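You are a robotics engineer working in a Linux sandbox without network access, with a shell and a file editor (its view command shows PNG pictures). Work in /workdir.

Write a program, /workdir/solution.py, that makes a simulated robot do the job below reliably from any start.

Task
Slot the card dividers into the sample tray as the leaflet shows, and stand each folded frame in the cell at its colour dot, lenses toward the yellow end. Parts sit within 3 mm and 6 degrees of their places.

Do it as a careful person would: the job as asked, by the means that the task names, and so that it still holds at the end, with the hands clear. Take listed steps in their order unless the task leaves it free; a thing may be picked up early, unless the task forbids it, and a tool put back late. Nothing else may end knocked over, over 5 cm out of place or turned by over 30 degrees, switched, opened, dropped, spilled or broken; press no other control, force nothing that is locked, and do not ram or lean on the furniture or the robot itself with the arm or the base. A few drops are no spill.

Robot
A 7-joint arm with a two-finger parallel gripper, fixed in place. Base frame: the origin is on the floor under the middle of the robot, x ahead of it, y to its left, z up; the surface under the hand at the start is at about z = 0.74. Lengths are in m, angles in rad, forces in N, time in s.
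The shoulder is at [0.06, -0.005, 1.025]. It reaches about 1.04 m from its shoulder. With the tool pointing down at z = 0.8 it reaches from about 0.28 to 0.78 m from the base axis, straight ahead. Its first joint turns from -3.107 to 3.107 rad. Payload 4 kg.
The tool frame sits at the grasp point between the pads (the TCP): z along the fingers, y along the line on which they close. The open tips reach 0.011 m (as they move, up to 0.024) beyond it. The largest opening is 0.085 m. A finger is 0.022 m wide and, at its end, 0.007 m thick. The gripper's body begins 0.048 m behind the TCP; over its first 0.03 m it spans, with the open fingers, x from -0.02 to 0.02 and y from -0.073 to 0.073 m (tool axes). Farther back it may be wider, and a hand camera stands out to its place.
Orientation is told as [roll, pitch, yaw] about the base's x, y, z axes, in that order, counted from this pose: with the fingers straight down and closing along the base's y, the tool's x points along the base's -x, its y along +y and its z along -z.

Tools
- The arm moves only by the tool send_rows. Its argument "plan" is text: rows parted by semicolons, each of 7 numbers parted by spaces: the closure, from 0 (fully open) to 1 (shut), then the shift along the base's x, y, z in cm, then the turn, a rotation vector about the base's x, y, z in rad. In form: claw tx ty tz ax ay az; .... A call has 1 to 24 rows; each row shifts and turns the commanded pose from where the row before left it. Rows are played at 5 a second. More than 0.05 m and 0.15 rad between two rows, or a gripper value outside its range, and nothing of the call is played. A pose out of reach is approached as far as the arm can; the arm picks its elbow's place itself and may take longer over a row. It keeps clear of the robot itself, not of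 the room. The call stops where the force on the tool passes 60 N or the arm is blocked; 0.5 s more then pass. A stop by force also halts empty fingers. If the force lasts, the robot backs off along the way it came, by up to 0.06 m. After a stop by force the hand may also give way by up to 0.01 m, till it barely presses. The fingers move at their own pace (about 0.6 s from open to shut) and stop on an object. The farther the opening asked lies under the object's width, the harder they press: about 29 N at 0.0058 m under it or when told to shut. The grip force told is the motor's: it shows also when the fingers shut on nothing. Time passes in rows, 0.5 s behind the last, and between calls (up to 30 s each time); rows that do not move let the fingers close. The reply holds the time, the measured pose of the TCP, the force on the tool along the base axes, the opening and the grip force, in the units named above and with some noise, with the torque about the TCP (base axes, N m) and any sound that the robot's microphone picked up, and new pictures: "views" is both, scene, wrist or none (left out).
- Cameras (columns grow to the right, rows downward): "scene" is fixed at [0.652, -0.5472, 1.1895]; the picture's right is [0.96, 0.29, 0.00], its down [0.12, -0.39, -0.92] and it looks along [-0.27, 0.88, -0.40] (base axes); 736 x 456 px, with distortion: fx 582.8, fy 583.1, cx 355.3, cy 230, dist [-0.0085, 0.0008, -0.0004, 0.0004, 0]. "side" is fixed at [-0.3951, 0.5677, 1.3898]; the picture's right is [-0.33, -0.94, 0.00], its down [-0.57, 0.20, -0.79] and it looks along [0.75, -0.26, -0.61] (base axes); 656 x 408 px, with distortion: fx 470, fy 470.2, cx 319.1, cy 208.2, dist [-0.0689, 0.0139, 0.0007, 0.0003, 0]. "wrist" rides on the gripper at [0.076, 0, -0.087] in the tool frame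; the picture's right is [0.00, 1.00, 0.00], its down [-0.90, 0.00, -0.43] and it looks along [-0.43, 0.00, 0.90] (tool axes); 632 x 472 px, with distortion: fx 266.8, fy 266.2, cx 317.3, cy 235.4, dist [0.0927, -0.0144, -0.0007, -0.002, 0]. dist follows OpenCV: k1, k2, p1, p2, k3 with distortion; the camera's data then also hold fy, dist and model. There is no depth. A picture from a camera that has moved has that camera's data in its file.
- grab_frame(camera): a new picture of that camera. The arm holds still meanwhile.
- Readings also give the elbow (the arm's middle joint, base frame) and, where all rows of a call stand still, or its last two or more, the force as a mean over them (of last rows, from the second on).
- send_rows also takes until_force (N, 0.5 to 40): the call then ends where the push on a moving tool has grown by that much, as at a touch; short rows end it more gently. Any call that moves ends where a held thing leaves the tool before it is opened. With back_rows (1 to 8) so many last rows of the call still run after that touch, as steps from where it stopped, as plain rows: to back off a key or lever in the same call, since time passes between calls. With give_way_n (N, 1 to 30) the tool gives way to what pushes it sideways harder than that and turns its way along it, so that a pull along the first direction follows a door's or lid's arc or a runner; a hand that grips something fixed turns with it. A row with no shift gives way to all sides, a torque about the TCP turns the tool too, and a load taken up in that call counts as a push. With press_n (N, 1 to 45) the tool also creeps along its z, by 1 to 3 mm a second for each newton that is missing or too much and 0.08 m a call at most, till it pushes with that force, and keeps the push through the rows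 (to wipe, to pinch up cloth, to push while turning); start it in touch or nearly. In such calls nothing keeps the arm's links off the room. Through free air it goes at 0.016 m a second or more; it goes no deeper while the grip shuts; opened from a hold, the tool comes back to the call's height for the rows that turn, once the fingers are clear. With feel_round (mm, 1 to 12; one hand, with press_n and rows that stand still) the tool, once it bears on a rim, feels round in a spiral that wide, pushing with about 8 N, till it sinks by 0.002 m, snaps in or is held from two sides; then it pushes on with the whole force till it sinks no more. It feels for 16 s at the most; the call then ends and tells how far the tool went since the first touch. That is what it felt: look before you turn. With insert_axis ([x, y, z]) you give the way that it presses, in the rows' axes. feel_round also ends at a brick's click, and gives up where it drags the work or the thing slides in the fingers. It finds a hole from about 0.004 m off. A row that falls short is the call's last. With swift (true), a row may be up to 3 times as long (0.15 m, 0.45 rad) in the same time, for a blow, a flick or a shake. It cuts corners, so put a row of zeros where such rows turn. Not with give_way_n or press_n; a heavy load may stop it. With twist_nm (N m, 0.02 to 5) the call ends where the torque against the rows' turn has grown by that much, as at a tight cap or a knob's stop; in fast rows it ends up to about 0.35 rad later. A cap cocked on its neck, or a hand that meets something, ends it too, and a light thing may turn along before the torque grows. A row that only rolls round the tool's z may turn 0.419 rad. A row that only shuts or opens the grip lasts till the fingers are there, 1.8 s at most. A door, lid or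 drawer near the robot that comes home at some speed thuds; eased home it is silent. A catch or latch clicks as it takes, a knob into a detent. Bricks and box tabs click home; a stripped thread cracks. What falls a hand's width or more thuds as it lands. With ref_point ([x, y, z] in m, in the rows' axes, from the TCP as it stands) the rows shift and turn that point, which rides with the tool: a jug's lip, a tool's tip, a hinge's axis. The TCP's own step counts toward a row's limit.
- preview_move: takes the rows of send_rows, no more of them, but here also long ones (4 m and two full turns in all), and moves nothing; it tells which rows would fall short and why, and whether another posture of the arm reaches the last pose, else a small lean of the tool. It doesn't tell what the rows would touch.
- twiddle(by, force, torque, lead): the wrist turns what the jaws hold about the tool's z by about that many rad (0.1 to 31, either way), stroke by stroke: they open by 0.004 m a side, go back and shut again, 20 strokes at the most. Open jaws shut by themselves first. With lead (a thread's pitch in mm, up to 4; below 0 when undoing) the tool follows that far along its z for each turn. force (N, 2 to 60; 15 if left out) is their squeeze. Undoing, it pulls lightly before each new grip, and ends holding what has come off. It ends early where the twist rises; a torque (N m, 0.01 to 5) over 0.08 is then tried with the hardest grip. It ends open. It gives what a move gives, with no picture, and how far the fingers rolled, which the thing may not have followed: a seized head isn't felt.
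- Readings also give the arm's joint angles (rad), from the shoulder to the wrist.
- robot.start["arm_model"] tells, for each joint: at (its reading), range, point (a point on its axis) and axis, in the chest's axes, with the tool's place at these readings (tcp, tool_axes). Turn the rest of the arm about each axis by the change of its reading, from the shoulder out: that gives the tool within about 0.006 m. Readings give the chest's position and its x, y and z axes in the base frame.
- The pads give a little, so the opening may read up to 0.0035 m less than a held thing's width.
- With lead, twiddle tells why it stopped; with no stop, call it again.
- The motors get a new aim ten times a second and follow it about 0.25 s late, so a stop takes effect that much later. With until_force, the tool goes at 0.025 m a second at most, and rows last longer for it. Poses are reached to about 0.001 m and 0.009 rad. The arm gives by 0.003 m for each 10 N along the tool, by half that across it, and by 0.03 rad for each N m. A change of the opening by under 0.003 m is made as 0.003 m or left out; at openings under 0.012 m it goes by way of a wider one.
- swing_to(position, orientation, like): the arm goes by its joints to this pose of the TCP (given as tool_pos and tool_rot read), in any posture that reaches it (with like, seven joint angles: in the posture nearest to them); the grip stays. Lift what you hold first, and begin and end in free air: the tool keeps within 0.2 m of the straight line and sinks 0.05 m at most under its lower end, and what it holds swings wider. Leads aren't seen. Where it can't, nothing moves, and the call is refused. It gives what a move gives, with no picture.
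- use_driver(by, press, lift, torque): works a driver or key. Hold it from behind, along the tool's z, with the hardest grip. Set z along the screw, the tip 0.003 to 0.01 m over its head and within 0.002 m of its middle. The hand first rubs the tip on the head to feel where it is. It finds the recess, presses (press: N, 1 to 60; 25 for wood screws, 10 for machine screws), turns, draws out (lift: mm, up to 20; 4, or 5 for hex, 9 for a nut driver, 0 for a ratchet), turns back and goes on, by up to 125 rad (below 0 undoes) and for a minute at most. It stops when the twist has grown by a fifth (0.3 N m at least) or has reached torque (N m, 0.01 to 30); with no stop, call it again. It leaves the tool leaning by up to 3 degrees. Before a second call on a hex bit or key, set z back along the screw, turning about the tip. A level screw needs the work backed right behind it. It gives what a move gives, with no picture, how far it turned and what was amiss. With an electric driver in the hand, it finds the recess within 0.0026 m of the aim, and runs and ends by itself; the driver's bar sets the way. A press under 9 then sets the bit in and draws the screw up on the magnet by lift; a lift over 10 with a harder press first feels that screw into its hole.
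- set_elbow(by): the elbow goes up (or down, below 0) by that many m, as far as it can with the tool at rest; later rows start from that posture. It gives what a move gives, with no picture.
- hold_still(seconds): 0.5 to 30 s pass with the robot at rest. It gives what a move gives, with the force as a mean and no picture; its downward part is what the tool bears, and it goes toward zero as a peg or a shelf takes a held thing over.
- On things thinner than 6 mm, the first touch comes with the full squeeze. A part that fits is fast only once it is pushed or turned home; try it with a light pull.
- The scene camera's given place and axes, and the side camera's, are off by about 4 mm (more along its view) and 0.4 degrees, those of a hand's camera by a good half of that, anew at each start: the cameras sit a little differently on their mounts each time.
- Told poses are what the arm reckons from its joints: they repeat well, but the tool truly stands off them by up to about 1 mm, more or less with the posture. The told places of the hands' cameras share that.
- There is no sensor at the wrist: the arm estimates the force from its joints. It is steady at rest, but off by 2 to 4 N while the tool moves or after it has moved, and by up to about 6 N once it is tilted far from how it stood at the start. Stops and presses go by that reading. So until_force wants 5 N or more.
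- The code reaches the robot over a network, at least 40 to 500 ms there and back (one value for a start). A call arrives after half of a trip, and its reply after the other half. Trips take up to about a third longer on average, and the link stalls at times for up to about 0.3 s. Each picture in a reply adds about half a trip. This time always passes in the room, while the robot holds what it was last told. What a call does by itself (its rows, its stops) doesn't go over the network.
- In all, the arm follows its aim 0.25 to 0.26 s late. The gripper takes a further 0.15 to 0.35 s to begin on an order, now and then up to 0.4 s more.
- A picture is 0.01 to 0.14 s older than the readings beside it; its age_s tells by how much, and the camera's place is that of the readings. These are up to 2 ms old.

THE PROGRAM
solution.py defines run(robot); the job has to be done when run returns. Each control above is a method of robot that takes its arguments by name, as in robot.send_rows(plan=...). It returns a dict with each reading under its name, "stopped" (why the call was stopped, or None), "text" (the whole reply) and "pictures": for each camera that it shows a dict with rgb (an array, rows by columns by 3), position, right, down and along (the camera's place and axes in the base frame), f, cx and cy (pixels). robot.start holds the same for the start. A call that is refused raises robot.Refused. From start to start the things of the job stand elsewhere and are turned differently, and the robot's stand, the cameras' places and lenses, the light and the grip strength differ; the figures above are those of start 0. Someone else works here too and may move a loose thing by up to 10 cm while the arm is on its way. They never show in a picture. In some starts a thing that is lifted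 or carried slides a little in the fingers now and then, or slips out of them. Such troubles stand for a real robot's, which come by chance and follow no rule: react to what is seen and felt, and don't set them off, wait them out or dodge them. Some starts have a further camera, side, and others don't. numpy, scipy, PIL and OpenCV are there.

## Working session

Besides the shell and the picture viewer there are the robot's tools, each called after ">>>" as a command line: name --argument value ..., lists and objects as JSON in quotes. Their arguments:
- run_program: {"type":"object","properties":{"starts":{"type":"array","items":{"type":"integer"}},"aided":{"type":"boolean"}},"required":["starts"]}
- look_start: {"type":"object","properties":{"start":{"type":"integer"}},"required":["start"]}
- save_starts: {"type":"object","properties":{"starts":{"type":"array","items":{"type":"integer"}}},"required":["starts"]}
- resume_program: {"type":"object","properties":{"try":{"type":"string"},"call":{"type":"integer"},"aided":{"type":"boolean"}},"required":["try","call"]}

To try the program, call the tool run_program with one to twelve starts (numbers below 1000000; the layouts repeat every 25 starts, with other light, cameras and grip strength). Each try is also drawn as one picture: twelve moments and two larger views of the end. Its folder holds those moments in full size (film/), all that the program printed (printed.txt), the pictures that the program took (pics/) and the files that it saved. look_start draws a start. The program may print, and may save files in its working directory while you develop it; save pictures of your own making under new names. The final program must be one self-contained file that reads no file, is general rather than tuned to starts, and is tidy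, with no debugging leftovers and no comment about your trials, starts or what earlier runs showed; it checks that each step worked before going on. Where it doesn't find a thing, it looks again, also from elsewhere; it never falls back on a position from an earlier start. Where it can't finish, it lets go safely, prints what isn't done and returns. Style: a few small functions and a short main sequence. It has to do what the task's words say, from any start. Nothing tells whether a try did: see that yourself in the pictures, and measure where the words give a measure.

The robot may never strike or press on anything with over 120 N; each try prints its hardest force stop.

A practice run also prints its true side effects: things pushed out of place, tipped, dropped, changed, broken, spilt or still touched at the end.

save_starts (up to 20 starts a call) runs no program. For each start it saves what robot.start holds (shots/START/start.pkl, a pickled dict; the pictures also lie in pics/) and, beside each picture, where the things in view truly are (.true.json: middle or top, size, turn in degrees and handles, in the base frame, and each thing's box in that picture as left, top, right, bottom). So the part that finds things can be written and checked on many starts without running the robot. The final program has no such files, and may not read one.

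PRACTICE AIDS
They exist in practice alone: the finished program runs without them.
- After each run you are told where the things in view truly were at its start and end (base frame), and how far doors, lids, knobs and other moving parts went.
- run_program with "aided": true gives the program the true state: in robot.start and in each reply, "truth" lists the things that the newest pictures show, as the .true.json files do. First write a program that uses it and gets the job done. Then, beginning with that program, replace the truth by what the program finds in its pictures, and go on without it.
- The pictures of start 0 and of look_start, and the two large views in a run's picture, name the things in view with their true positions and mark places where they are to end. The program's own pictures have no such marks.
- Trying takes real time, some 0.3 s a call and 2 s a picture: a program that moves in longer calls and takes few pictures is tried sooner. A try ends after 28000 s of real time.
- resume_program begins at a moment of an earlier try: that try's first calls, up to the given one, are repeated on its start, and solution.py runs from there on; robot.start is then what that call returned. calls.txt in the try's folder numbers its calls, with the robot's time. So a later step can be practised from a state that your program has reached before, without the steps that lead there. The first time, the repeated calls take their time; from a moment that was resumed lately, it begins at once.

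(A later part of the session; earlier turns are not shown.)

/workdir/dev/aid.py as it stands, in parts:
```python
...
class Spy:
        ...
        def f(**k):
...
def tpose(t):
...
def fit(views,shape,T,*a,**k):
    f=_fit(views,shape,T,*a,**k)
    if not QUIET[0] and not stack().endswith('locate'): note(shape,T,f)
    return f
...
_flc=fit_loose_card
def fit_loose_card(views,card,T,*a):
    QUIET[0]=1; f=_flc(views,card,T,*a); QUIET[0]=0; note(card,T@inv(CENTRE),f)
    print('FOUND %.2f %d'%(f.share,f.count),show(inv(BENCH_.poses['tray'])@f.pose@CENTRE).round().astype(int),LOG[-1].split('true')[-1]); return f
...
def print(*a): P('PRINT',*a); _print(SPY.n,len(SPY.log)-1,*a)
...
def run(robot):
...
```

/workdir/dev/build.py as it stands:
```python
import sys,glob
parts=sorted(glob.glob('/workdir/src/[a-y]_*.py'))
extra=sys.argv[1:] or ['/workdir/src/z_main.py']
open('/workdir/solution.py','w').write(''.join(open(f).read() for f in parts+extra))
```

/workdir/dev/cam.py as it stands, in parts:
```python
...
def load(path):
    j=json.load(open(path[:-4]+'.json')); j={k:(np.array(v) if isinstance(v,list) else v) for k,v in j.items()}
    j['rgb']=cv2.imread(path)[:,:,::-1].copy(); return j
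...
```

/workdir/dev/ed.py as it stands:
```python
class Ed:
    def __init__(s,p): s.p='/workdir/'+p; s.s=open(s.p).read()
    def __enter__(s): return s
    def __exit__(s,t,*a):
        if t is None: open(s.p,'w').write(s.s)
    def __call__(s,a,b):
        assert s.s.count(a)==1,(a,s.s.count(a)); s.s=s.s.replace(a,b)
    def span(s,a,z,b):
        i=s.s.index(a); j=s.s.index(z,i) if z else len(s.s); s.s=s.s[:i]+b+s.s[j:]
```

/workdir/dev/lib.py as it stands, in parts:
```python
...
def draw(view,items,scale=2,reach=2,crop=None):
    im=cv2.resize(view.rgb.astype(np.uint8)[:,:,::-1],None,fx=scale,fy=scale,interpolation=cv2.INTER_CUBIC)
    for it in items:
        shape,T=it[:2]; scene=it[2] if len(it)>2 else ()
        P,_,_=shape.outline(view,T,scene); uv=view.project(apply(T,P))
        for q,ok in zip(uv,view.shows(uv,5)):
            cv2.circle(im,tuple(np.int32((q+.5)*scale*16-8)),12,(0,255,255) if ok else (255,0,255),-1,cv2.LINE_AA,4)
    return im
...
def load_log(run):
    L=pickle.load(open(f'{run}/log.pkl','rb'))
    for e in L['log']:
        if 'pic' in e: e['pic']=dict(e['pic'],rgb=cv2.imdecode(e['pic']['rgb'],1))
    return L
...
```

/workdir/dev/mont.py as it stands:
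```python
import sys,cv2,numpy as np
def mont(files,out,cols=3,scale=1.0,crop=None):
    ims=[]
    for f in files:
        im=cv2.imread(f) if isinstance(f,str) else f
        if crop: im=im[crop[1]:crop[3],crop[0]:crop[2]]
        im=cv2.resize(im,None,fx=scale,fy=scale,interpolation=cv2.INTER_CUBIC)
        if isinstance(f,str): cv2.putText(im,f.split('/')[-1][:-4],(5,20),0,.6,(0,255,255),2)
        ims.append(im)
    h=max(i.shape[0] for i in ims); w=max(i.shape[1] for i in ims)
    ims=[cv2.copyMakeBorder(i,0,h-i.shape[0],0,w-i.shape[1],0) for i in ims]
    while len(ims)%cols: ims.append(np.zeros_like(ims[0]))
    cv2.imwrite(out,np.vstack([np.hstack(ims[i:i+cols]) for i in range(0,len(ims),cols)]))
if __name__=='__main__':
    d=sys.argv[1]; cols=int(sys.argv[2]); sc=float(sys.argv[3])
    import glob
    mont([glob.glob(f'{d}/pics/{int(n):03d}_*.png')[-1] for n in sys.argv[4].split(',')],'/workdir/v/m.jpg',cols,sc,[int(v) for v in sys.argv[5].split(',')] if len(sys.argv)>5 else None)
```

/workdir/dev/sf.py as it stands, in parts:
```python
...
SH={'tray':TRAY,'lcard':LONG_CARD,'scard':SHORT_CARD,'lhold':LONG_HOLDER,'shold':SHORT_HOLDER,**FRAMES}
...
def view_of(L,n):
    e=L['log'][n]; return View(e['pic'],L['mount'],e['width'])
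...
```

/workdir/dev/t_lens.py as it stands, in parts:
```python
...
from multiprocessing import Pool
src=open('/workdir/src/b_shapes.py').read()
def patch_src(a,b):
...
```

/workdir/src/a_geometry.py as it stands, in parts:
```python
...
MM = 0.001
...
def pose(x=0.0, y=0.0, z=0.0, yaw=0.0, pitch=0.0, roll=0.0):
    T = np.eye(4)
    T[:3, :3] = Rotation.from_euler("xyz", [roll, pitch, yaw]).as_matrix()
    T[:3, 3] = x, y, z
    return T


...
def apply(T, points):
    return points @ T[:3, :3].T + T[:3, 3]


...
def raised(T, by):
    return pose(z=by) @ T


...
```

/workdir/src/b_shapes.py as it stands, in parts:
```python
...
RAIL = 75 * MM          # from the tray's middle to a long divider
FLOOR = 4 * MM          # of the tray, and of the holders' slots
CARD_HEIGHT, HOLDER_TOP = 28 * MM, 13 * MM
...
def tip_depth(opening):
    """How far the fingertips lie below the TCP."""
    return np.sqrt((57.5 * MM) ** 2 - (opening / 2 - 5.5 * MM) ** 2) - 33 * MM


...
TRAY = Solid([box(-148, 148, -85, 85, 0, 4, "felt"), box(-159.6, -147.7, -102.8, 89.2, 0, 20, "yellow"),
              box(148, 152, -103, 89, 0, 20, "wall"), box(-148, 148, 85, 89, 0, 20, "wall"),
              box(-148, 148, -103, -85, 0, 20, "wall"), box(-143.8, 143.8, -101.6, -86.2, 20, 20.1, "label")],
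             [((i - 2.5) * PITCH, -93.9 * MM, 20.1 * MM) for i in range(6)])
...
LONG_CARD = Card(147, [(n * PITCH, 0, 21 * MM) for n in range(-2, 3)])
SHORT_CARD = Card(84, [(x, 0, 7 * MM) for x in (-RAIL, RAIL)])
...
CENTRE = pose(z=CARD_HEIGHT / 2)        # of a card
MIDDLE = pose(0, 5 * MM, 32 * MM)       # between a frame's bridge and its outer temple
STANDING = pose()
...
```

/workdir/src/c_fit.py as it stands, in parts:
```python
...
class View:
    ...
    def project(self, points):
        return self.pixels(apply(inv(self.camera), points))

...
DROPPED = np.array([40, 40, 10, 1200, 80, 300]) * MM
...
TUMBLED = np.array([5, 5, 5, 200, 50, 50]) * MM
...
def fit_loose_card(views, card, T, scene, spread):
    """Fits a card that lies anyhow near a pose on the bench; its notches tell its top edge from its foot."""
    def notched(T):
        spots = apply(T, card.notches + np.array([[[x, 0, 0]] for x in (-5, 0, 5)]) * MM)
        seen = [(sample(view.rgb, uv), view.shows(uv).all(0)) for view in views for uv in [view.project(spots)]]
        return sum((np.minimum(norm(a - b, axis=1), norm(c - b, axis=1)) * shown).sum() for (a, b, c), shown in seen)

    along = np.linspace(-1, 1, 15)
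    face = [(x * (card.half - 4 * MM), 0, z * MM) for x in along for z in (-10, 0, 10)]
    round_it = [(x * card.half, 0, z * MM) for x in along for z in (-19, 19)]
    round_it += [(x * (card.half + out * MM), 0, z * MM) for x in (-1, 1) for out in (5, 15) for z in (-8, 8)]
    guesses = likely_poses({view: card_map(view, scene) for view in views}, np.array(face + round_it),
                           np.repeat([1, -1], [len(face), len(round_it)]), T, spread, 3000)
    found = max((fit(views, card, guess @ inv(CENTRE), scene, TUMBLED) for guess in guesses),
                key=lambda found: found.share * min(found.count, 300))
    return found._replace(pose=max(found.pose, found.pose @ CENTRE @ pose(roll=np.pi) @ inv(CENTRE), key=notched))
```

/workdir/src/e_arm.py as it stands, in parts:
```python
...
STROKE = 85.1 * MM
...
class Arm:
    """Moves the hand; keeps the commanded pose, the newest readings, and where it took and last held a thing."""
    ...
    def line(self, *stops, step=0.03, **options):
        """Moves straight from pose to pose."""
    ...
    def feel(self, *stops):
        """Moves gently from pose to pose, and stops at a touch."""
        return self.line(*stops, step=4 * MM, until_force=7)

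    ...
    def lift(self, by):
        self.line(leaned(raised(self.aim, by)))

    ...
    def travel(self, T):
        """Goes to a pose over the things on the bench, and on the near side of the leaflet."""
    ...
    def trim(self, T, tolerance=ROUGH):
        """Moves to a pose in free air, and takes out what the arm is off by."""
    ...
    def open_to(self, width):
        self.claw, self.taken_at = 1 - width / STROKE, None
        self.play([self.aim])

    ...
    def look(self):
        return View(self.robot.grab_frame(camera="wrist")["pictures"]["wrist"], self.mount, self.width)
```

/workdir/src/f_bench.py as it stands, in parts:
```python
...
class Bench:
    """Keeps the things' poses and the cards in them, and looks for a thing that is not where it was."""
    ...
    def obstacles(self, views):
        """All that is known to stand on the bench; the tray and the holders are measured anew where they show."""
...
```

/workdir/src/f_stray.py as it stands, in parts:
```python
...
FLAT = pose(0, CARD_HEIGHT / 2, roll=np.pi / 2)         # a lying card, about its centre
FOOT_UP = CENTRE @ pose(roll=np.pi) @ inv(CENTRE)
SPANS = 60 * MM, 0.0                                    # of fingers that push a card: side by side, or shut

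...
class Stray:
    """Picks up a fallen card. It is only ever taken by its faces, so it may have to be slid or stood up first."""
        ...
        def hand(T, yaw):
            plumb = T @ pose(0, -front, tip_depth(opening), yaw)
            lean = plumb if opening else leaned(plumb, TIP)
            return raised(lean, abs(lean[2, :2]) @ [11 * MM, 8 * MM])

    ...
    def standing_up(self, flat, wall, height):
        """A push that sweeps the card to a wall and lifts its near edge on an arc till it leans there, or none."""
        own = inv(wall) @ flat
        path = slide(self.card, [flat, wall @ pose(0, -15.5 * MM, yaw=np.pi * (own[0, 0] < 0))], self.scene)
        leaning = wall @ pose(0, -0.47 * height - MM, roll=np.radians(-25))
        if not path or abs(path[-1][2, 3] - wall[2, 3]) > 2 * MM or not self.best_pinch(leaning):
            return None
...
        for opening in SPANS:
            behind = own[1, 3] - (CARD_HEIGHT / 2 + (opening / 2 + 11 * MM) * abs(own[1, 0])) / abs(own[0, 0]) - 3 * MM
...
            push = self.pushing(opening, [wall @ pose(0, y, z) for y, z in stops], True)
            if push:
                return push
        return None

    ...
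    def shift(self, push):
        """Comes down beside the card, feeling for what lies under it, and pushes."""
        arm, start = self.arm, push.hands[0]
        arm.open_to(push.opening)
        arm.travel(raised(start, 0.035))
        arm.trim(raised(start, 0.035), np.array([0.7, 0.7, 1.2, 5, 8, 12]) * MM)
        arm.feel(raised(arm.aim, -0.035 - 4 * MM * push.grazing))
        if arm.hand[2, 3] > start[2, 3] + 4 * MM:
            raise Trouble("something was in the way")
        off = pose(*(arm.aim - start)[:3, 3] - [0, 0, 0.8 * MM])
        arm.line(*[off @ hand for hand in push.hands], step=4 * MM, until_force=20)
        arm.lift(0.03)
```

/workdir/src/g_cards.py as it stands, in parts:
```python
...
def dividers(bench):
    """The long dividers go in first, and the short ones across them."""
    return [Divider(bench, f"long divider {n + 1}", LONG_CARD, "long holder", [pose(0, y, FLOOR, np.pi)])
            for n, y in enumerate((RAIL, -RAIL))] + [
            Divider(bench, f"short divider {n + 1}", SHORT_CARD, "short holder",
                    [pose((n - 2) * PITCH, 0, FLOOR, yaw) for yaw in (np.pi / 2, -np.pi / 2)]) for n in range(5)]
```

```bash
cd /workdir/dev; python3 - <<'E'
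from lib import *
from sf import view_of
L=load_log('/workdir/runs/026_start1'); T=[f for f in L['log'][50]['fits'] if f[0]=='scard'][-1][2]; ims=[]
for n in (48,49,50,51):
    v=view_of(L,n); u=v.project(T[:3,3]).astype(int); im=draw(v,[(SHORT_CARD,T,[(TRAY,L['poses']['tray'])])],2)
    im=np.pad(im,((300,300),(400,400),(0,0)))[2*u[1]:2*u[1]+600,2*u[0]:2*u[0]+800]; ims.append(im)
    print([ (t['centre'],t['tilt']) for t in L['log'][n]['truth'] if t['name']=='short card divider' and t['tilt']>5])
mont(ims,'/workdir/v/m.jpg',2)
E
grep -E "^(129|13.) " ../runs/026_start1/log.txt | cut -c1-200
```

```text
[([0.387, 0.472, 0.754], 162)]
[([0.387, 0.472, 0.754], 162)]
[([0.387, 0.472, 0.754], 162)]
[([0.387, 0.472, 0.754], 162)]
129 50 recover/find tray 0.87 0.77 773 d [ 4.72 -0.21  0.12 -0.08 -0.04  0.17] true -1.0 0.2 -0.1 yaw 0.2 tilt 0
129 50 recover/find lhold 1.00 1.00 496 d [-0.01  0.04  0.45  0.06 -0.01  0.  ] true 0.5 -0.5 -0.4 yaw 0.5 tilt 0
129 50 recover/find shold 1.00 0.99 298 d [-0.03 -0.13 -0.15 -0.01 -0.02  0.02] true -0.7 -1.4 0.2 yaw 0.5 tilt 0
129 50 recover/find scard 0.80 0.22 406 d [  0.29  16.26  19.11 134.54   0.29   0.21] true [0.67 6.95 1.77] yaw 0.1 tilt 135/162
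129 50 PRINT FOUND 0.80 406 [-158  -52   10  135    0  -90]  [0.67 6.95 1.77] yaw 0.1 tilt 135/162
129 50 PRINT TAKE x 82 roll 5 open 13 cost -0.54[ 0.99  0.49  0.77 -0.41  0.01 -0.71]
132 51 recover/take scard 0.64 0.22 407 d [-0.02  0.01 -0.01 -0.   -0.06 -0.03] true [ 0.71 -6.96 -1.76] yaw 0.1 tilt 45/162
134 51 recover/take/touch/feel z 33.7 F [1.2, -2.6, -3.4] w 12.9 None 
135 51 recover/take/touch z 31.2 F [1.4, -2.5, -3.2] w 12.9 None 
136 51 recover/take/grip/open_to z 31.3 F [1.5, -2.4, -3.2] w 0.0 None 
137 51 recover/take/grip/open_to z 31.3 F [1.6, -2.4, -3.2] w 12.9 None 
137 51 PRINT TROUBLE recover/take/grip the fingers missed it
```

View /workdir/v/m.jpg

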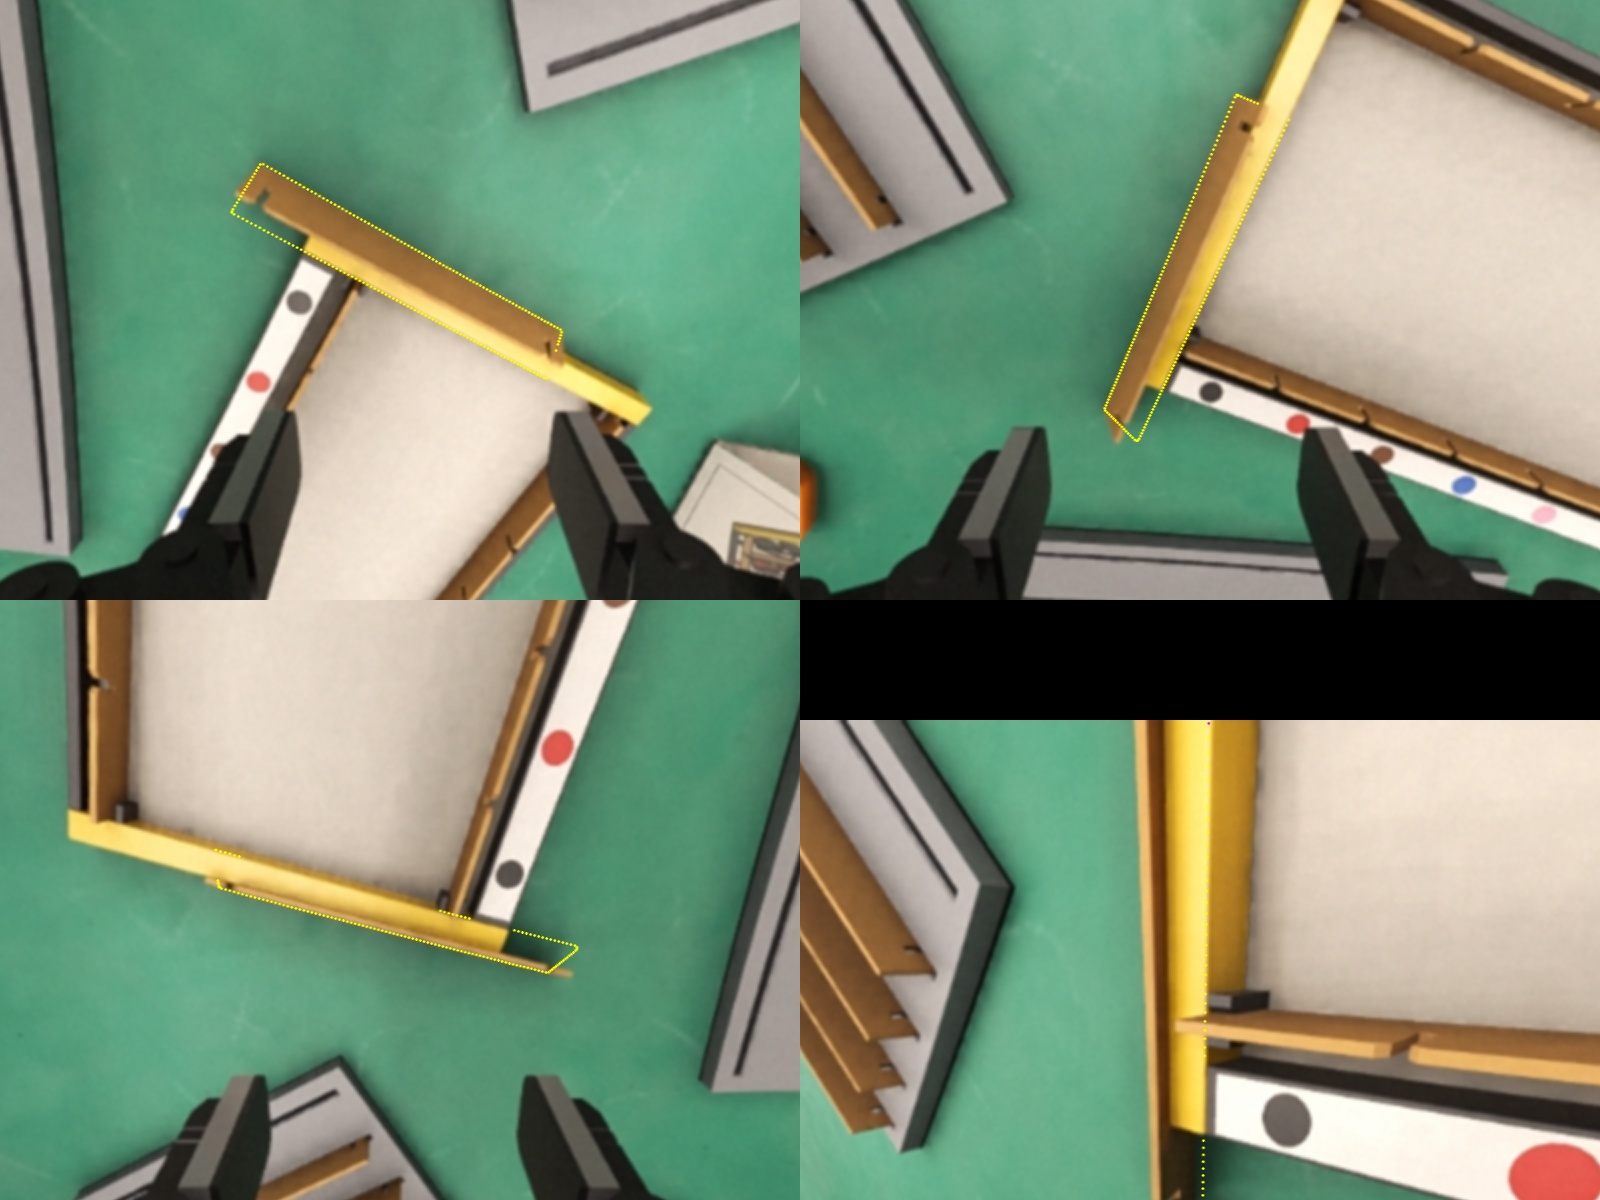

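```bash
cd /workdir/dev; cat > /tmp/e1.py <<'E'
from ed import Ed
with Ed('src/c_fit.py') as r:
    r.span('''    found = max((fit(views, card, guess @ inv(CENTRE)''',None,'''    found = likeliest(guess @ inv(CENTRE) for guess in guesses)
    found = likeliest(found.pose @ side @ pose(roll=roll) for side in (pose(), FOOT_UP) for roll in np.arange(-2, 3) / 3)
    return found._replace(pose=max(found.pose, found.pose @ FOOT_UP, key=notched))
''')
    r('''    along = np.linspace(-1, 1, 15)
''','''    def likeliest(poses):
        return max((fit(views, card, T, scene, TUMBLED) for T in poses),
                   key=lambda found: found.share * (1 + found.ends) * min(found.count, 300))

    along = np.linspace(-1, 1, 15)
''')
with Ed('src/f_stray.py') as r:
    r('''FOOT_UP = CENTRE @ pose(roll=np.pi) @ inv(CENTRE)
''','')
    r('''        off = pose(*(arm.aim - start)[:3, 3] - [0, 0, 0.8 * MM])
''','''        off = pose(*(arm.aim - start)[:2, 3], arm.hand[2, 3] - start[2, 3] - 0.8 * MM * push.grazing)
''')
    r('''        arc = [(2.5 * MM + 8 * MM * t - CARD_HEIGHT * np.cos(t), CARD_HEIGHT * np.sin(t)) for t in np.radians(range(0, 51, 10))]
''','''        arc = [(3 + 9 * t - 28 * np.cos(t), 28 * np.sin(t)) for t in np.radians(range(0, 41, 10))]
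''')
    r('''            stops = [(behind, 0), *arc, (1 * MM, 25 * MM), (14 * MM, 25 * MM)]''','''            stops = np.array([(behind / MM, 0), *arc, (-4, 22), (2, 26.5), (16, 26.5)]) * MM''')
with Ed('src/b_shapes.py') as r:
    r('''MIDDLE = pose(0, 5''','''FOOT_UP = pose(z=CARD_HEIGHT, roll=np.pi)
MIDDLE = pose(0, 5''')
with Ed('dev/aid.py') as r:
    r('''    QUIET[0]=1; f=_flc(views,card,T,*a); QUIET[0]=0;''','''    SPY.log[-1]['loose']=(card is LONG_CARD,T,[([k for k,v in globals().items() if v is s and k.isupper()][0],Q) for s,Q in a[0]],a[1],dict(BENCH_.poses))
    QUIET[0]=1; f=_flc(views,card,T,*a); QUIET[0]=0;''')
E
PYTHONPATH=. python3 /tmp/e1.py
cat > t_loose.py <<'E'
from lib import *
from sf import view_of,SH
import time
from multiprocessing import Pool
def one(run):
    cv2.setNumThreads(1); L=load_log(run); out=[]
    for n,e in enumerate(L['log']):
        sp=DROPPED
        if 'drop' in e:
            long_,T,sc=e['drop']; b=Bench(None); b.poses=L['poses']; b.cards={k:[] for k in b.cards}
            scene=b.obstacles([view_of(L,n)])+[(SH[k],P) for k,P in sc if 'card' in k]
        elif 'loose' in e: long_,T,sc,sp,_=e['loose']; scene=[(globals()[k],P) for k,P in sc]
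        elif '026' in run and n in (25,38,50):
            b=Bench(None); b.poses=dict(L['poses']); b.cards['tray']=[(LONG_CARD,pose(0,y,FLOOR)) for y in (RAIL,-RAIL)]; b.cards['long holder']=[]; b.cards['short holder'].pop(0)
            scene=b.obstacles([view_of(L,k) for k in (n-2,n-1,n)]); long_=False; T=b.poses['tray']@pose(-.16,-.052,.015,np.pi/2)
        else: continue
        card=LONG_CARD if long_ else SHORT_CARD; t0=time.time()
        f=fit_loose_card([view_of(L,k) for k in (n-2,n-1,n)],card,T,scene,sp); C=f.pose@CENTRE
        t=min((t for k in (n-2,n-1,n) for t in L['log'][k]['truth'] if 'card' in t['name']),key=lambda t:norm(t['centre']-C[:3,3]))
        out.append('%s %d %.2f %.2f %d %s tilt %.0f/%d t %.1f'%(run[-10:],n,*f[1:],(apply(inv(C),np.array(t['centre']))/MM).round(1),np.degrees(np.arccos(min(1,C[2,2]))),t['tilt'],time.time()-t0))
    return out
R=[r for a in sys.argv[1:] for r in sorted(glob.glob(f'/workdir/runs/{a}*'))]
for o in Pool(2).imap(one,R): print('\n'.join(o))
E
python3 t_loose.py 026 022
```

```text
026_start1 25 0.96 0.96 602 [-0.4 -1.3 -0.4] tilt 91/90 t 5.0
026_start1 38 0.98 1.00 463 [-0.5 -0.9 -1.1] tilt 89/90 t 4.8
026_start1 50 0.94 0.93 385 [-0.7 -0.4  0.9] tilt 162/162 t 5.0
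022_start1 27 0.99 1.00 539 [-0.2  1.2 -0.8] tilt 93/90 t 4.4
022_start1 32 0.97 0.99 479 [-0.8  1.5 -1.4] tilt 90/90 t 4.2
022_start1 37 0.95 1.00 521 [-0.1  1.2 -0.5] tilt 88/90 t 4.8
022_start1 42 0.58 0.82 331 [-1.2  0.4 -0.5] tilt 97/92 t 4.8
022_start1 47 0.75 0.88 288 [-1.1  0.1 -0.7] tilt 96/92 t 4.5
022_start2 27 0.86 0.99 429 [ 0.2  1.6 -0.5] tilt 93/90 t 5.1
022_start2 32 0.80 0.97 385 [ 0.3  0.1 -0. ] tilt 84/90 t 4.4
022_start2 37 0.99 1.00 559 [ 0.3  1.3 -0. ] tilt 93/90 t 4.1
022_start2 42 0.63 0.74 351 [-0.1  2.  -0.3] tilt 92/91 t 3.9
022_start2 47 0.97 0.97 574 [0.9 2.  0.3] tilt 91/90 t 3.9
022_start3 17 0.97 0.95 756 [-0.1 -0.9 -0.3] tilt 98/100 t 5.3
022_start3 22 0.94 0.58 608 [-1.4 -1.8  0.3] tilt 85/90 t 5.1
022_start4 27 0.81 1.00 474 [ 0.6  0.8 -0.1] tilt 94/90 t 4.4
022_start4 32 0.99 0.98 525 [ 0.5 -0.8 -0.1] tilt 95/89 t 4.3
022_start4 37 0.82 1.00 454 [ 0.2  1.7 -0. ] tilt 89/90 t 3.9
022_start4 43 0.73 0.98 420 [-0.6  0.5 -0.2] tilt 96/92 t 3.7
022_start4 48 0.82 0.92 420 [-0.4 -1.2  0.5] tilt 72/69 t 3.4
```

```bash
cd /workdir; head -32 runs/026_start1/printed.txt | cut -c1-150
```

```text
6 2 FOUND 0.98 738 [-183  -54    2  -89    0  -86]  [ 0.25  1.04 -0.95] yaw 0.5 tilt 89/90
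6 2 SHIFT ('STAND', 60, True, [-213, -54, 19], [-196, -54, 19])
14 3   hand [-213.03  -53.24   18.4 ] F [1.67 0.61 2.6 ] card [-183.67  -53.9     1.  ] 90 tray [-1.16  0.1 ]
16 4   hand [-198.83  -53.68   18.3 ] F [-4.03  1.09  0.7 ] card [-175.09  -53.34    1.  ] 90 tray [-1.16  0.1 ]
18 5   hand [-196.24  -54.82   21.3 ] F [-2.94  0.76 -1.6 ] card [-172.01  -54.07    3.  ] 96 tray [ 1.07 -0.11]
20 6   hand [-194.68  -54.96   26.6 ] F [-4.06  0.28 -0.7 ] card [-171.16  -54.6     5.  ] 107 tray [2.45 0.22]
22 7   hand [-192.11  -54.79   32.4 ] F [-4.85 -0.05  1.  ] card [-169.79  -54.27    8.  ] 120 tray [2.45 0.22]
24 8   hand [-183.74  -53.63   34.7 ] F [ 1.99  0.18 -1.6 ] card [-171.16  -54.6     1.  ] 90 tray [3.82 0.54]
26 9   hand [-179.2   -54.09   39.2 ] F [ 0.5   0.04 -2.7 ] card [-171.16  -54.6     1.  ] 90 tray [3.82 0.54]
28 10   hand [-169.13  -53.98   41.9 ] F [-0.49 -0.99 -1.6 ] card [-171.16  -54.6     1.  ] 90 tray [3.82 0.54]
30 11   hand [-156.33  -53.44   42.2 ] F [-1.28 -1.68 -1.9 ] card [-171.16  -54.6     1.  ] 90 tray [3.82 0.54]
37 14 FOUND 0.98 458 [-176  -53    2  -88    0  -90]  [ 0.41  0.89 -0.46] yaw -0.2 tilt 88/90
37 14 SHIFT ('STAND', 60, True, [-204, -53, 19], [-196, -53, 19])
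44 15   hand [-204.06  -52.89   18.1 ] F [ 0.71 -1.51  4.7 ] card [-176.16  -53.39    1.  ] 90 tray [-0.89  0.83]
46 16   hand [-201.68  -52.49   18.2 ] F [-4.77 -0.08  3.  ] card [-176.16  -53.39    1.  ] 90 tray [-0.89  0.83]
48 17   hand [-197.21  -53.64   18.2 ] F [-2.88  1.81 -1.9 ] card [-173.09  -54.13    1.  ] 90 tray [-0.04  0.3 ]
50 18   hand [-195.19  -53.61   23.4 ] F [-3.22  0.13 -3.  ] card [-171.71  -53.82    4.  ] 100 tray [2.19 0.08]
52 19   hand [-193.1   -53.86   28.5 ] F [-4.27 -0.98 -2.3 ] card [-169.48  -54.03    6.  ] 111 tray [2.72 0.93]
54 20   hand [-187.49  -53.95   32.6 ] F [-3.25  1.21 -0.5 ] card [-165.03  -54.46    8.  ] 120 tray [7.05 0.57]
56 21   hand [-179.64  -53.1    34.8 ] F [-0.05  0.86 -2.7 ] card [-167.26  -54.25    1.  ] 90 tray [7.58 1.41]
58 22   hand [-170.08  -52.72   39.1 ] F [ 0.58  0.93 -2.5 ] card [-167.26  -54.25    1.  ] 90 tray [7.58 1.41]
60 23   hand [-156.27  -53.11   38.8 ] F [-0.3   0.66 -2.3 ] card [-167.26  -54.25    1.  ] 90 tray [7.58 1.41]
67 26 FOUND 0.97 495 [-176  -53    2  -89    0  -90]  [ 0.43  0.76 -0.54] yaw 0.1 tilt 89/90
67 26 SHIFT ('STAND', 60, True, [-204, -53, 19], [-196, -53, 19])
76 27   hand [-204.07  -52.87   18.2 ] F [ 1.56 -0.16  1.6 ] card [-176.51  -53.35    1.  ] 90 tray [-1.29  1.08]
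78 28   hand [-198.92  -52.24   18.3 ] F [-3.74 -0.47  0.6 ] card [-175.13  -53.04    1.  ] 90 tray [-1.29  1.08]
80 29   hand [-195.46  -53.14   21.8 ] F [-2.98 -0.59 -1.8 ] card [-172.06  -53.81    3.  ] 97 tray [1.78 0.31]
82 30   hand [-194.24  -53.08   27.8 ] F [-4.34 -0.67 -0.2 ] card [-170.68  -53.51    6.  ] 110 tray [1.78 0.31]
84 31   hand [-190.75  -53.18   32.6 ] F [-5.21 -0.36  1.2 ] card [-168.46  -53.74    8.  ] 121 tray [4.   0.08]
86 32   hand [-183.73  -53.14   35.3 ] F [-0.1  -0.53  0.3 ] card [-170.68  -53.51    1.  ] 90 tray [5.38 0.39]
88 33   hand [-179.19  -52.71   39.  ] F [-0.07 -0.67  0.8 ] card [-170.68  -53.51    1.  ] 90 tray [5.38 0.39]
90 34   hand [-168.84  -52.66   42.6 ] F [-0.45 -1.26 -0.4 ] card [-170.68  -53.51    1.  ] 90 tray [5.38 0.39]
```

View /workdir/start0/pics/000_side.png

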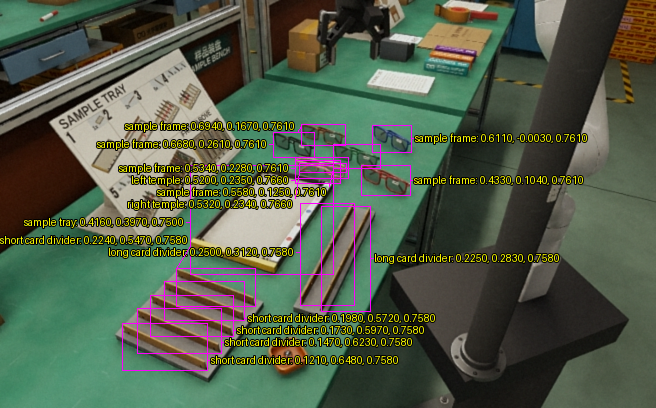

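View /workdir/start0/pics/000_scene.png

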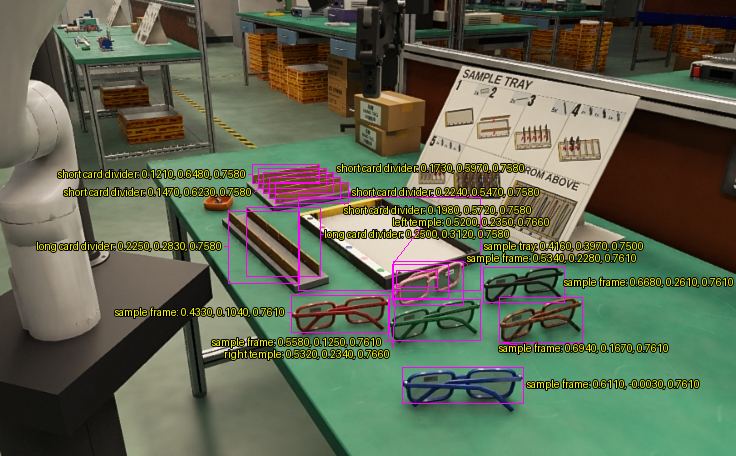

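```bash
cd /workdir/dev; cat > x_stand.py <<'E'

# tries ways to stand a card up (practice only)
RUN = '025_start1'
def _run(robot):
    L = pickle.load(open(f'/workdir/runs/{RUN}/log.pkl', 'rb'))
    arm = Arm(robot); bench = Bench(arm); arm.mount = L['mount']; bench.poses = dict(L['poses']); arm.claw = 1 - arm.width / STROKE
    D = dividers(bench)
    for d in D[:2]: bench.cards[d.holder].pop(0); bench.cards['tray'].append((d.card, d.seats[0]))
    bench.cards['short holder'].pop(0); s = Stray(bench, SHORT_CARD, None); arm.open_to(.06)
    def state():
        arm.travel(bench.poses['tray'] @ pose(-.15, -.052, .12)); bench.obstacles([arm.look()])
        wall = bench.poses['tray'] @ pose(-.1596, -.052, 0, -np.pi / 2)
        t = min((t for t in SPY.now if 'card' in t['name']), key=lambda t: norm(t['centre'] - wall[:3, 3]))
        return wall, apply(inv(wall), np.array(t['centre'])) / MM, t['tilt']
    def hand(wall, y, z, pitch=0, x=0): return wall @ pose(x * MM, y * MM, z * MM, np.pi / 2, pitch) @ pose(-11 * MM, 0, tip_depth(.06))
    for name, a, b, pk, side, step in VARIANTS:
        wall, c, tilt = state()
        if c[2] > 3:
            arm.line(hand(wall, 30, 40), hand(wall, 30, 23)); arm.line(hand(wall, -5, 23), step=.004); arm.lift(.03); wall, c, tilt = state()
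            if c[2] > 3: print('stuck', c, tilt); break
        start = hand(wall, c[1] - 20, 0); arm.travel(raised(start, .035)); arm.trim(raised(start, .035), np.array([0.7, 0.7, 1.2, 5, 8, 12]) * MM)
        arm.feel(raised(arm.aim, -.039)); off = pose(*(arm.aim - start)[:2, 3], arm.hand[2, 3] - start[2, 3] - .8 * MM)
        ts = np.radians(range(0, 51, 10))
        stops = [hand(wall, a + b * t - 28 * np.cos(t), 28 * np.sin(t), pk * t, side * t) for t in ts] + [hand(wall, y, z, pk * .87, side * .87) for y, z in ((-4, 23), (2, 26.5), (14, 26.5))]
        arm.line(off @ start, off @ stops[0], step=.004); f = np.array(arm.readings['contact_force']) @ wall[:3, :3]; lag = (inv(wall) @ arm.hand - inv(wall) @ stops[0])[1, 3] / MM
        arm.line(*[off @ T for T in stops[1:]], step=step * MM); arm.lift(.03); w2, c2, tilt2 = state()
        print(name, 'F', f, 'lag %.1f' % lag, '->', c2.round(), tilt2, 'shove %.1f' % ((inv(wall) @ w2)[1, 3] / MM))
VARIANTS = [('a3', 3, 0, 0, 0, 6), ('a4', 4, 0, 0, 0, 6), ('a3b3', 3, 3, 0, 0, 6), ('a3p', 3, 2, .3, 0, 6), ('a3s', 3, 2, 0, 15, 8), ('a2', 2, 1, 0, 0, 6)] * 2
E
cd ..; python3 dev/build.py src/z_main.py dev/aid.py dev/x_stand.py
```

```text
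(no output)
```

>>> resume_program --try "025_start1" --call 141 --aided true

```text
start 1: the program ran to its end; ended at 463 s after 133 calls; force stops 0; side effects: none; picture: runs/027_start1/film.png
truly, at the start (base frame, m): sample tray middle [0.499, 0.384, 0.75], turned -58.0 degrees; long card divider middle [0.298, 0.269, 0.758], turned -39.0 degrees; long card divider middle [0.322, 0.299, 0.758], turned -39.0 degrees; short card divider middle [0.215, 0.669, 0.758], turned 79.0 degrees; short card divider middle [0.25, 0.662, 0.758], turned 79.0 degrees; short card divider middle [0.285, 0.655, 0.758], turned 79.0 degrees; short card divider middle [0.32, 0.648, 0.758], turned 79.0 degrees; short card divider middle [0.356, 0.64, 0.758], turned 79.0 degrees; sample frame middle [0.713, 0.211, 0.761], turned -137.0 degrees; sample frame middle [0.533, 0.103, 0.761], turned 53.0 degrees; sample frame middle [0.823, 0.147, 0.761], turned 117.0 degrees; sample frame middle [0.767, 0.07, 0.761], turned -29.0 degrees; sample frame middle [0.687, 0.271, 0.761], turned 34.0 degrees; sample frame middle [0.619, 0.075, 0.761], turned -130.0 degrees; long divider holder middle [0.31, 0.284, 0.746], turned -39.0 degrees; left temple middle [0.519, 0.109, 0.766], turned to 8.0 degrees (shut 8.0, open 90.0)
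truly, at the end (base frame, m): sample tray middle [0.515, 0.354, 0.75], turned -56.0 degrees; long card divider middle [0.584, 0.396, 0.758], turned -56.0 degrees; long card divider middle [0.461, 0.313, 0.758], turned 124.0 degrees; short card divider middle [0.215, 0.669, 0.758], turned 79.0 degrees; short card divider middle [0.25, 0.662, 0.758], turned 79.0 degrees; short card divider middle [0.285, 0.655, 0.758], turned 79.0 degrees; short card divider middle [0.321, 0.647, 0.758], turned 79.0 degrees; short card divider middle [0.381, 0.471, 0.741], turned 34.0 degrees; sample frame middle [0.713, 0.211, 0.761], turned -137.0 degrees; sample frame middle [0.533, 0.103, 0.761], turned 53.0 degrees; sample frame middle [0.823, 0.147, 0.761], turned 117.0 degrees; sample frame middle [0.767, 0.07, 0.761], turned -29.0 degrees; sample frame middle [0.691, 0.265, 0.761], turned 42.0 degrees; sample frame middle [0.619, 0.075, 0.761], turned -130.0 degrees; long divider holder middle [0.31, 0.284, 0.746], turned -39.0 degrees; short divider holder middle [0.285, 0.655, 0.746], turned -11.0 degrees
truly, parts that move: left temple turns from 8 (shut) to 90 (open) degrees: 8 at the start, 8 to 8 on the way, 8 at the end
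11 1 a3 F [ 0.04 -5.44 -0.7 ] lag -2.4 -> [  3. -17.   1.] 90 shove 5.6
21 3 a4 F [ 1.84 -3.49 -0.9 ] lag -3.0 -> [  1. -18.   1.] 90 shove 3.5
31 5 a3b3 F [-0.91 -5.8  -2.8 ] lag -2.4 -> [ 1. -3. 14.] 180 shove 2.5
49 8 a3p F [-0.65 -3.85 -1.6 ] lag -2.5 -> [  2. -15.   1.] 90 shove 2.6
60 10 a3s F [-1.42 -3.   -1.7 ] lag -2.7 -> [  2. -16.   1.] 90 shove 3.4
71 12 a2 F [-1.07 -2.76 -1.2 ] lag -2.2 -> [  2. -17.   1.] 90 shove 1.2
81 14 a3 F [ 0.23 -4.07 -1.3 ] lag -3.2 -> [  1. -20.   1.] 90 shove 1.1
92 16 a4 F [-0.84 -3.51  0.3 ] lag -3.3 -> [  1. -17.   1.] 90 shove 2.5
103 18 a3b3 F [ 0.06 -4.69 -0.2 ] lag -2.8 -> [  1. -17.   1.] 90 shove 3.4
113 20 a3p F [-0.56 -4.17  0.3 ] lag -2.7 -> [  0. -16.   1.] 90 shove 3.2
123 22 a3s F [-1.08 -3.12  0.  ] lag -2.8 -> [  1. -15.   1.] 90 shove 3.6
133 24 a2 F [-0.86 -2.55  0.9 ] lag -1.7 -> [  1. -17.   1.] 90 shove 1.3
TILTED short card divider [0.381, 0.471, 0.741] 34.0 90 [0.74, 0.742]
again [] dots False pics 25 calls 133 time 463.0
```

```bash
cd /workdir/dev; python3 - <<'E'
from lib import *
L=load_log('/workdir/runs/027_start1'); ims=[]
for n,e in enumerate(L['log']):
    if n in (0,1,3,5,6,8,10,12,14,16,18,20,22,24):
        im=e['pic']['rgb'][20:200,120:520,::-1].copy(); cv2.putText(im,str(n),(5,20),0,.6,(0,255,255),2); ims.append(im)
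mont(ims,'/workdir/v/m.jpg',4)
E
```

```text
(no output)
```

View /workdir/v/m.jpg

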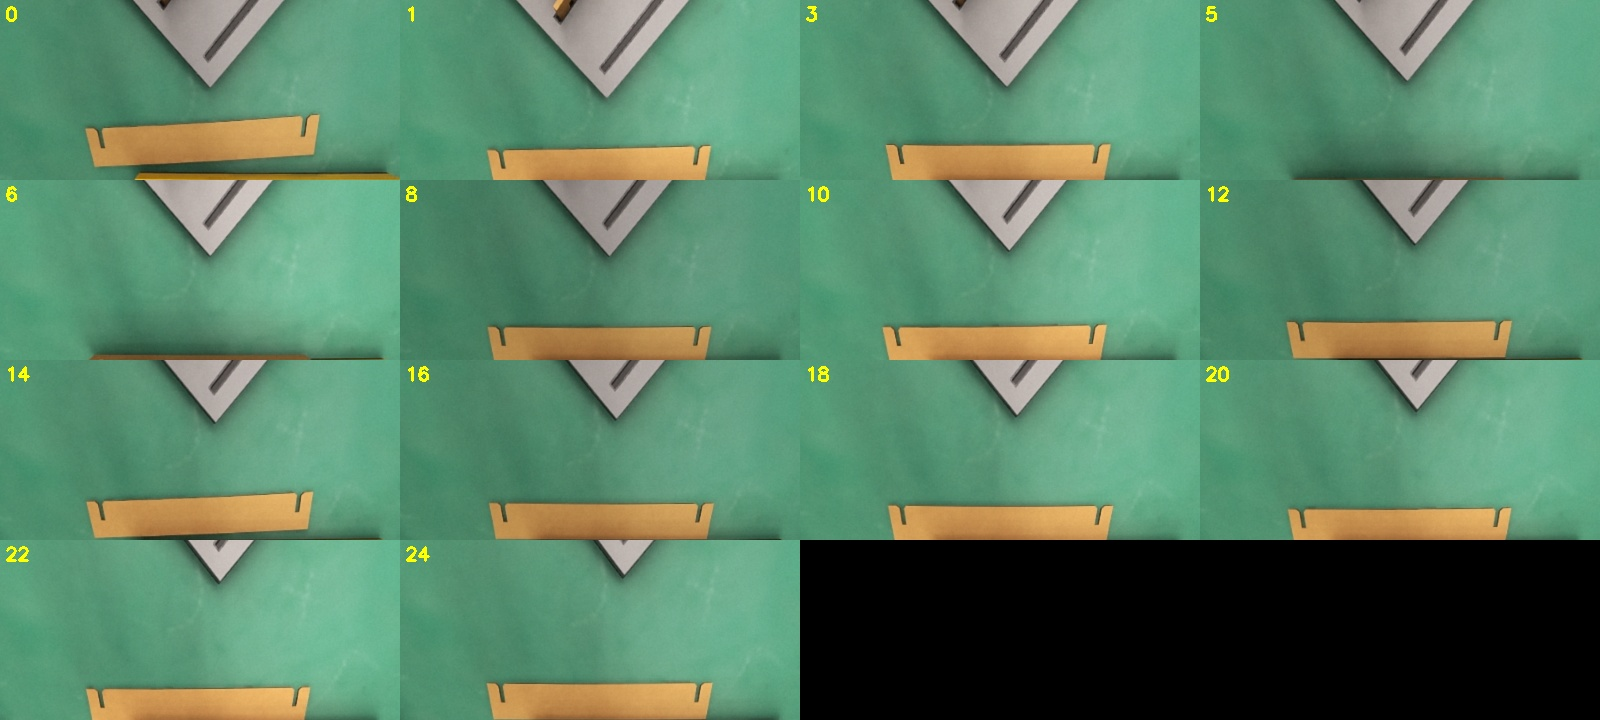

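```bash
cd /workdir/dev; cat > /tmp/e1.py <<'E'
from ed import Ed
with Ed('dev/x_stand.py') as r:
    r.span("    def hand(wall",None,'''    def hand(wall, y, z, lead=0, up=0, op=.06):
        span = op / MM + 7
        T = wall @ pose(0, (y + lead / 2) * MM, (z + up / 2) * MM, lead / span, -up / span) @ pose(0, -11 * MM, tip_depth(op), np.pi / 2)
        return raised(T, abs(T[2, 1]) * 3.5 * MM)
    for name, op, way in VARIANTS:
        wall, c, tilt = state()
        if c[2] > 3:
            arm.open_to(.06); arm.line(hand(wall, 30, 40), hand(wall, 30, 23)); arm.line(hand(wall, -5, 23), step=.004); arm.lift(.03); wall, c, tilt = state()
            if c[2] > 3: print('stuck', c, tilt); break
        arm.open_to(op)
        start = hand(wall, c[1] - 23, 0, 3, op=op); arm.travel(raised(start, .035)); arm.trim(raised(start, .035), np.array([0.7, 0.7, 1.2, 5, 8, 12]) * MM)
        arm.feel(raised(arm.aim, -.039)); off = pose(*(arm.aim - start)[:2, 3], arm.hand[2, 3] - start[2, 3] - .8 * MM)
        arm.line(off @ start, *[off @ hand(wall, *w, op=op) for w in way], step=4 * MM, until_force=20); arm.lift(.03); w2, c2, tilt2 = state()
        print(name, '->', c2.round(), tilt2, 'shove %.1f' % ((inv(wall) @ w2)[1, 3] / MM))
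A = [(-28, 0, 3, 0), (-24.5, 0, 3, 8), (-20, 0, -3, 8), (-13, 10, -3, 8), (-3, 20, -3, 8), (4, 26.5, -3, 8), (16, 26.5, -3, 8)]
B = [(-29, 0, 4, 0), (-25.5, 0, 4, 6), (-21, 0, -2, 6), (-14, 10, -2, 6), (-3, 20, -2, 6), (4, 26.5, -2, 6), (16, 26.5, -2, 6)]
VARIANTS = [('A60', .06, A), ('A40', .04, A), ('B40', .04, B)] * 2
''')
E
PYTHONPATH=. python3 /tmp/e1.py; cd ..; python3 dev/build.py src/z_main.py dev/aid.py dev/x_stand.py
```

```text
(no output)
```

>>> resume_program --try "025_start1" --call 141 --aided true

```text
start 1: the program ran to its end; ended at 398 s after 84 calls; force stops 0; side effects: none; picture: runs/028_start1/film.png
truly, at the start (base frame, m): sample tray middle [0.499, 0.384, 0.75], turned -58.0 degrees; long card divider middle [0.298, 0.269, 0.758], turned -39.0 degrees; long card divider middle [0.322, 0.299, 0.758], turned -39.0 degrees; short card divider middle [0.215, 0.669, 0.758], turned 79.0 degrees; short card divider middle [0.25, 0.662, 0.758], turned 79.0 degrees; short card divider middle [0.285, 0.655, 0.758], turned 79.0 degrees; short card divider middle [0.32, 0.648, 0.758], turned 79.0 degrees; short card divider middle [0.356, 0.64, 0.758], turned 79.0 degrees; sample frame middle [0.713, 0.211, 0.761], turned -137.0 degrees; sample frame middle [0.533, 0.103, 0.761], turned 53.0 degrees; sample frame middle [0.823, 0.147, 0.761], turned 117.0 degrees; sample frame middle [0.767, 0.07, 0.761], turned -29.0 degrees; sample frame middle [0.687, 0.271, 0.761], turned 34.0 degrees; sample frame middle [0.619, 0.075, 0.761], turned -130.0 degrees; long divider holder middle [0.31, 0.284, 0.746], turned -39.0 degrees; left temple middle [0.519, 0.109, 0.766], turned to 8.0 degrees (shut 8.0, open 90.0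)
truly, at the end (base frame, m): sample tray middle [0.509, 0.37, 0.75], turned -57.0 degrees; long card divider middle [0.578, 0.41, 0.758], turned -57.0 degrees; long card divider middle [0.453, 0.33, 0.758], turned 123.0 degrees; short card divider middle [0.215, 0.669, 0.758], turned 79.0 degrees; short card divider middle [0.25, 0.662, 0.758], turned 79.0 degrees; short card divider middle [0.285, 0.655, 0.758], turned 79.0 degrees; short card divider middle [0.321, 0.647, 0.758], turned 79.0 degrees; short card divider middle [0.379, 0.488, 0.741], turned 33.0 degrees; sample frame middle [0.713, 0.211, 0.761], turned -137.0 degrees; sample frame middle [0.533, 0.103, 0.761], turned 53.0 degrees; sample frame middle [0.823, 0.147, 0.761], turned 117.0 degrees; sample frame middle [0.767, 0.07, 0.761], turned -29.0 degrees; sample frame middle [0.687, 0.271, 0.761], turned 34.0 degrees; sample frame middle [0.619, 0.075, 0.761], turned -130.0 degrees; short divider holder middle [0.285, 0.655, 0.746], turned -11.0 degrees; long divider holder middle [0.31, 0.284, 0.746], turned -39.0 degrees
truly, parts that move: left temple turns from 8 (shut) to 90 (open) degrees: 8 at the start, 8 to 8 on the way, 8 at the end
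11 1 A60 -> [ 1. -6. 13.] 152 shove 6.5
29 4 A40 -> [ 0.  8. 14.] 180 shove 0.0
47 7 B40 -> [ 1. -6.  1.] 90 shove 0.0
58 9 A60 -> [ 1. -4.  1.] 90 shove 0.0
70 11 A40 -> [ 1. -4.  1.] 90 shove 0.0
84 13 B40 -> [ 1. -4.  1.] 90 shove 0.0
TILTED short card divider [0.379, 0.488, 0.741] 33.0 90 [0.74, 0.742]
again [] dots False pics 14 calls 84 time 398.0
```

```bash
cd /workdir/dev; cat > /tmp/e1.py <<'E'
from ed import Ed
with Ed('dev/x_stand.py') as r:
    r("bench.obstacles([arm.look()])","v = arm.look(); bench.poses['tray'] = tpose([t for t in SPY.now if t['name'] == 'sample tray'][0]); bench.obstacles([v])")
E
PYTHONPATH=. python3 /tmp/e1.py; cd ..; python3 dev/build.py src/z_main.py dev/aid.py dev/x_stand.py; grep " tray " runs/028_start1/log.txt | cut -c1-150 | head -8
```

```text
3 0  tray 0.88 0.74 387 d [-5.3   0.1   0.41 -0.06 -0.08 -0.55] true -1.4 0.1 -0.4 yaw 0.2 tilt 0
11 1  tray 0.79 0.56 329 d [ 6.16  0.22  0.37 -0.07 -0.05  0.37] true -0.3 0.2 -0.4 yaw -0.2 tilt 0
13 2  tray 0.80 0.57 346 d [ 0.06 -0.2   0.27 -0.07 -0.06  0.01] true -0.4 0.4 -0.3 yaw -0.2 tilt 0
19 3  tray 0.88 0.74 383 d [ 0.2  -0.03  0.35 -0.09 -0.09  0.02] true -0.6 0.4 -0.4 yaw -0.2 tilt 0
29 4  tray 0.40 0.12 117 d [ 4.44  0.27  0.06 -0.    0.    0.56] true 4.8 1.0 -0.1 yaw 0.2 tilt 0
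31 5  tray 0.42 0.11 122 d [ 4.74  0.3   0.21 -0.02 -0.    0.56] true 4.5 0.9 -0.2 yaw 0.2 tilt 0
37 6  tray 0.60 0.25 252 d [ 4.46  0.19  0.28 -0.05 -0.02  0.51] true 4.8 1.0 -0.3 yaw 0.3 tilt 0
47 7  tray 0.50 0.27 146 d [ 4.85  0.06  0.05 -0.02 -0.01  0.53] true 4.4 1.2 -0.0 yaw 0.3 tilt 0
```

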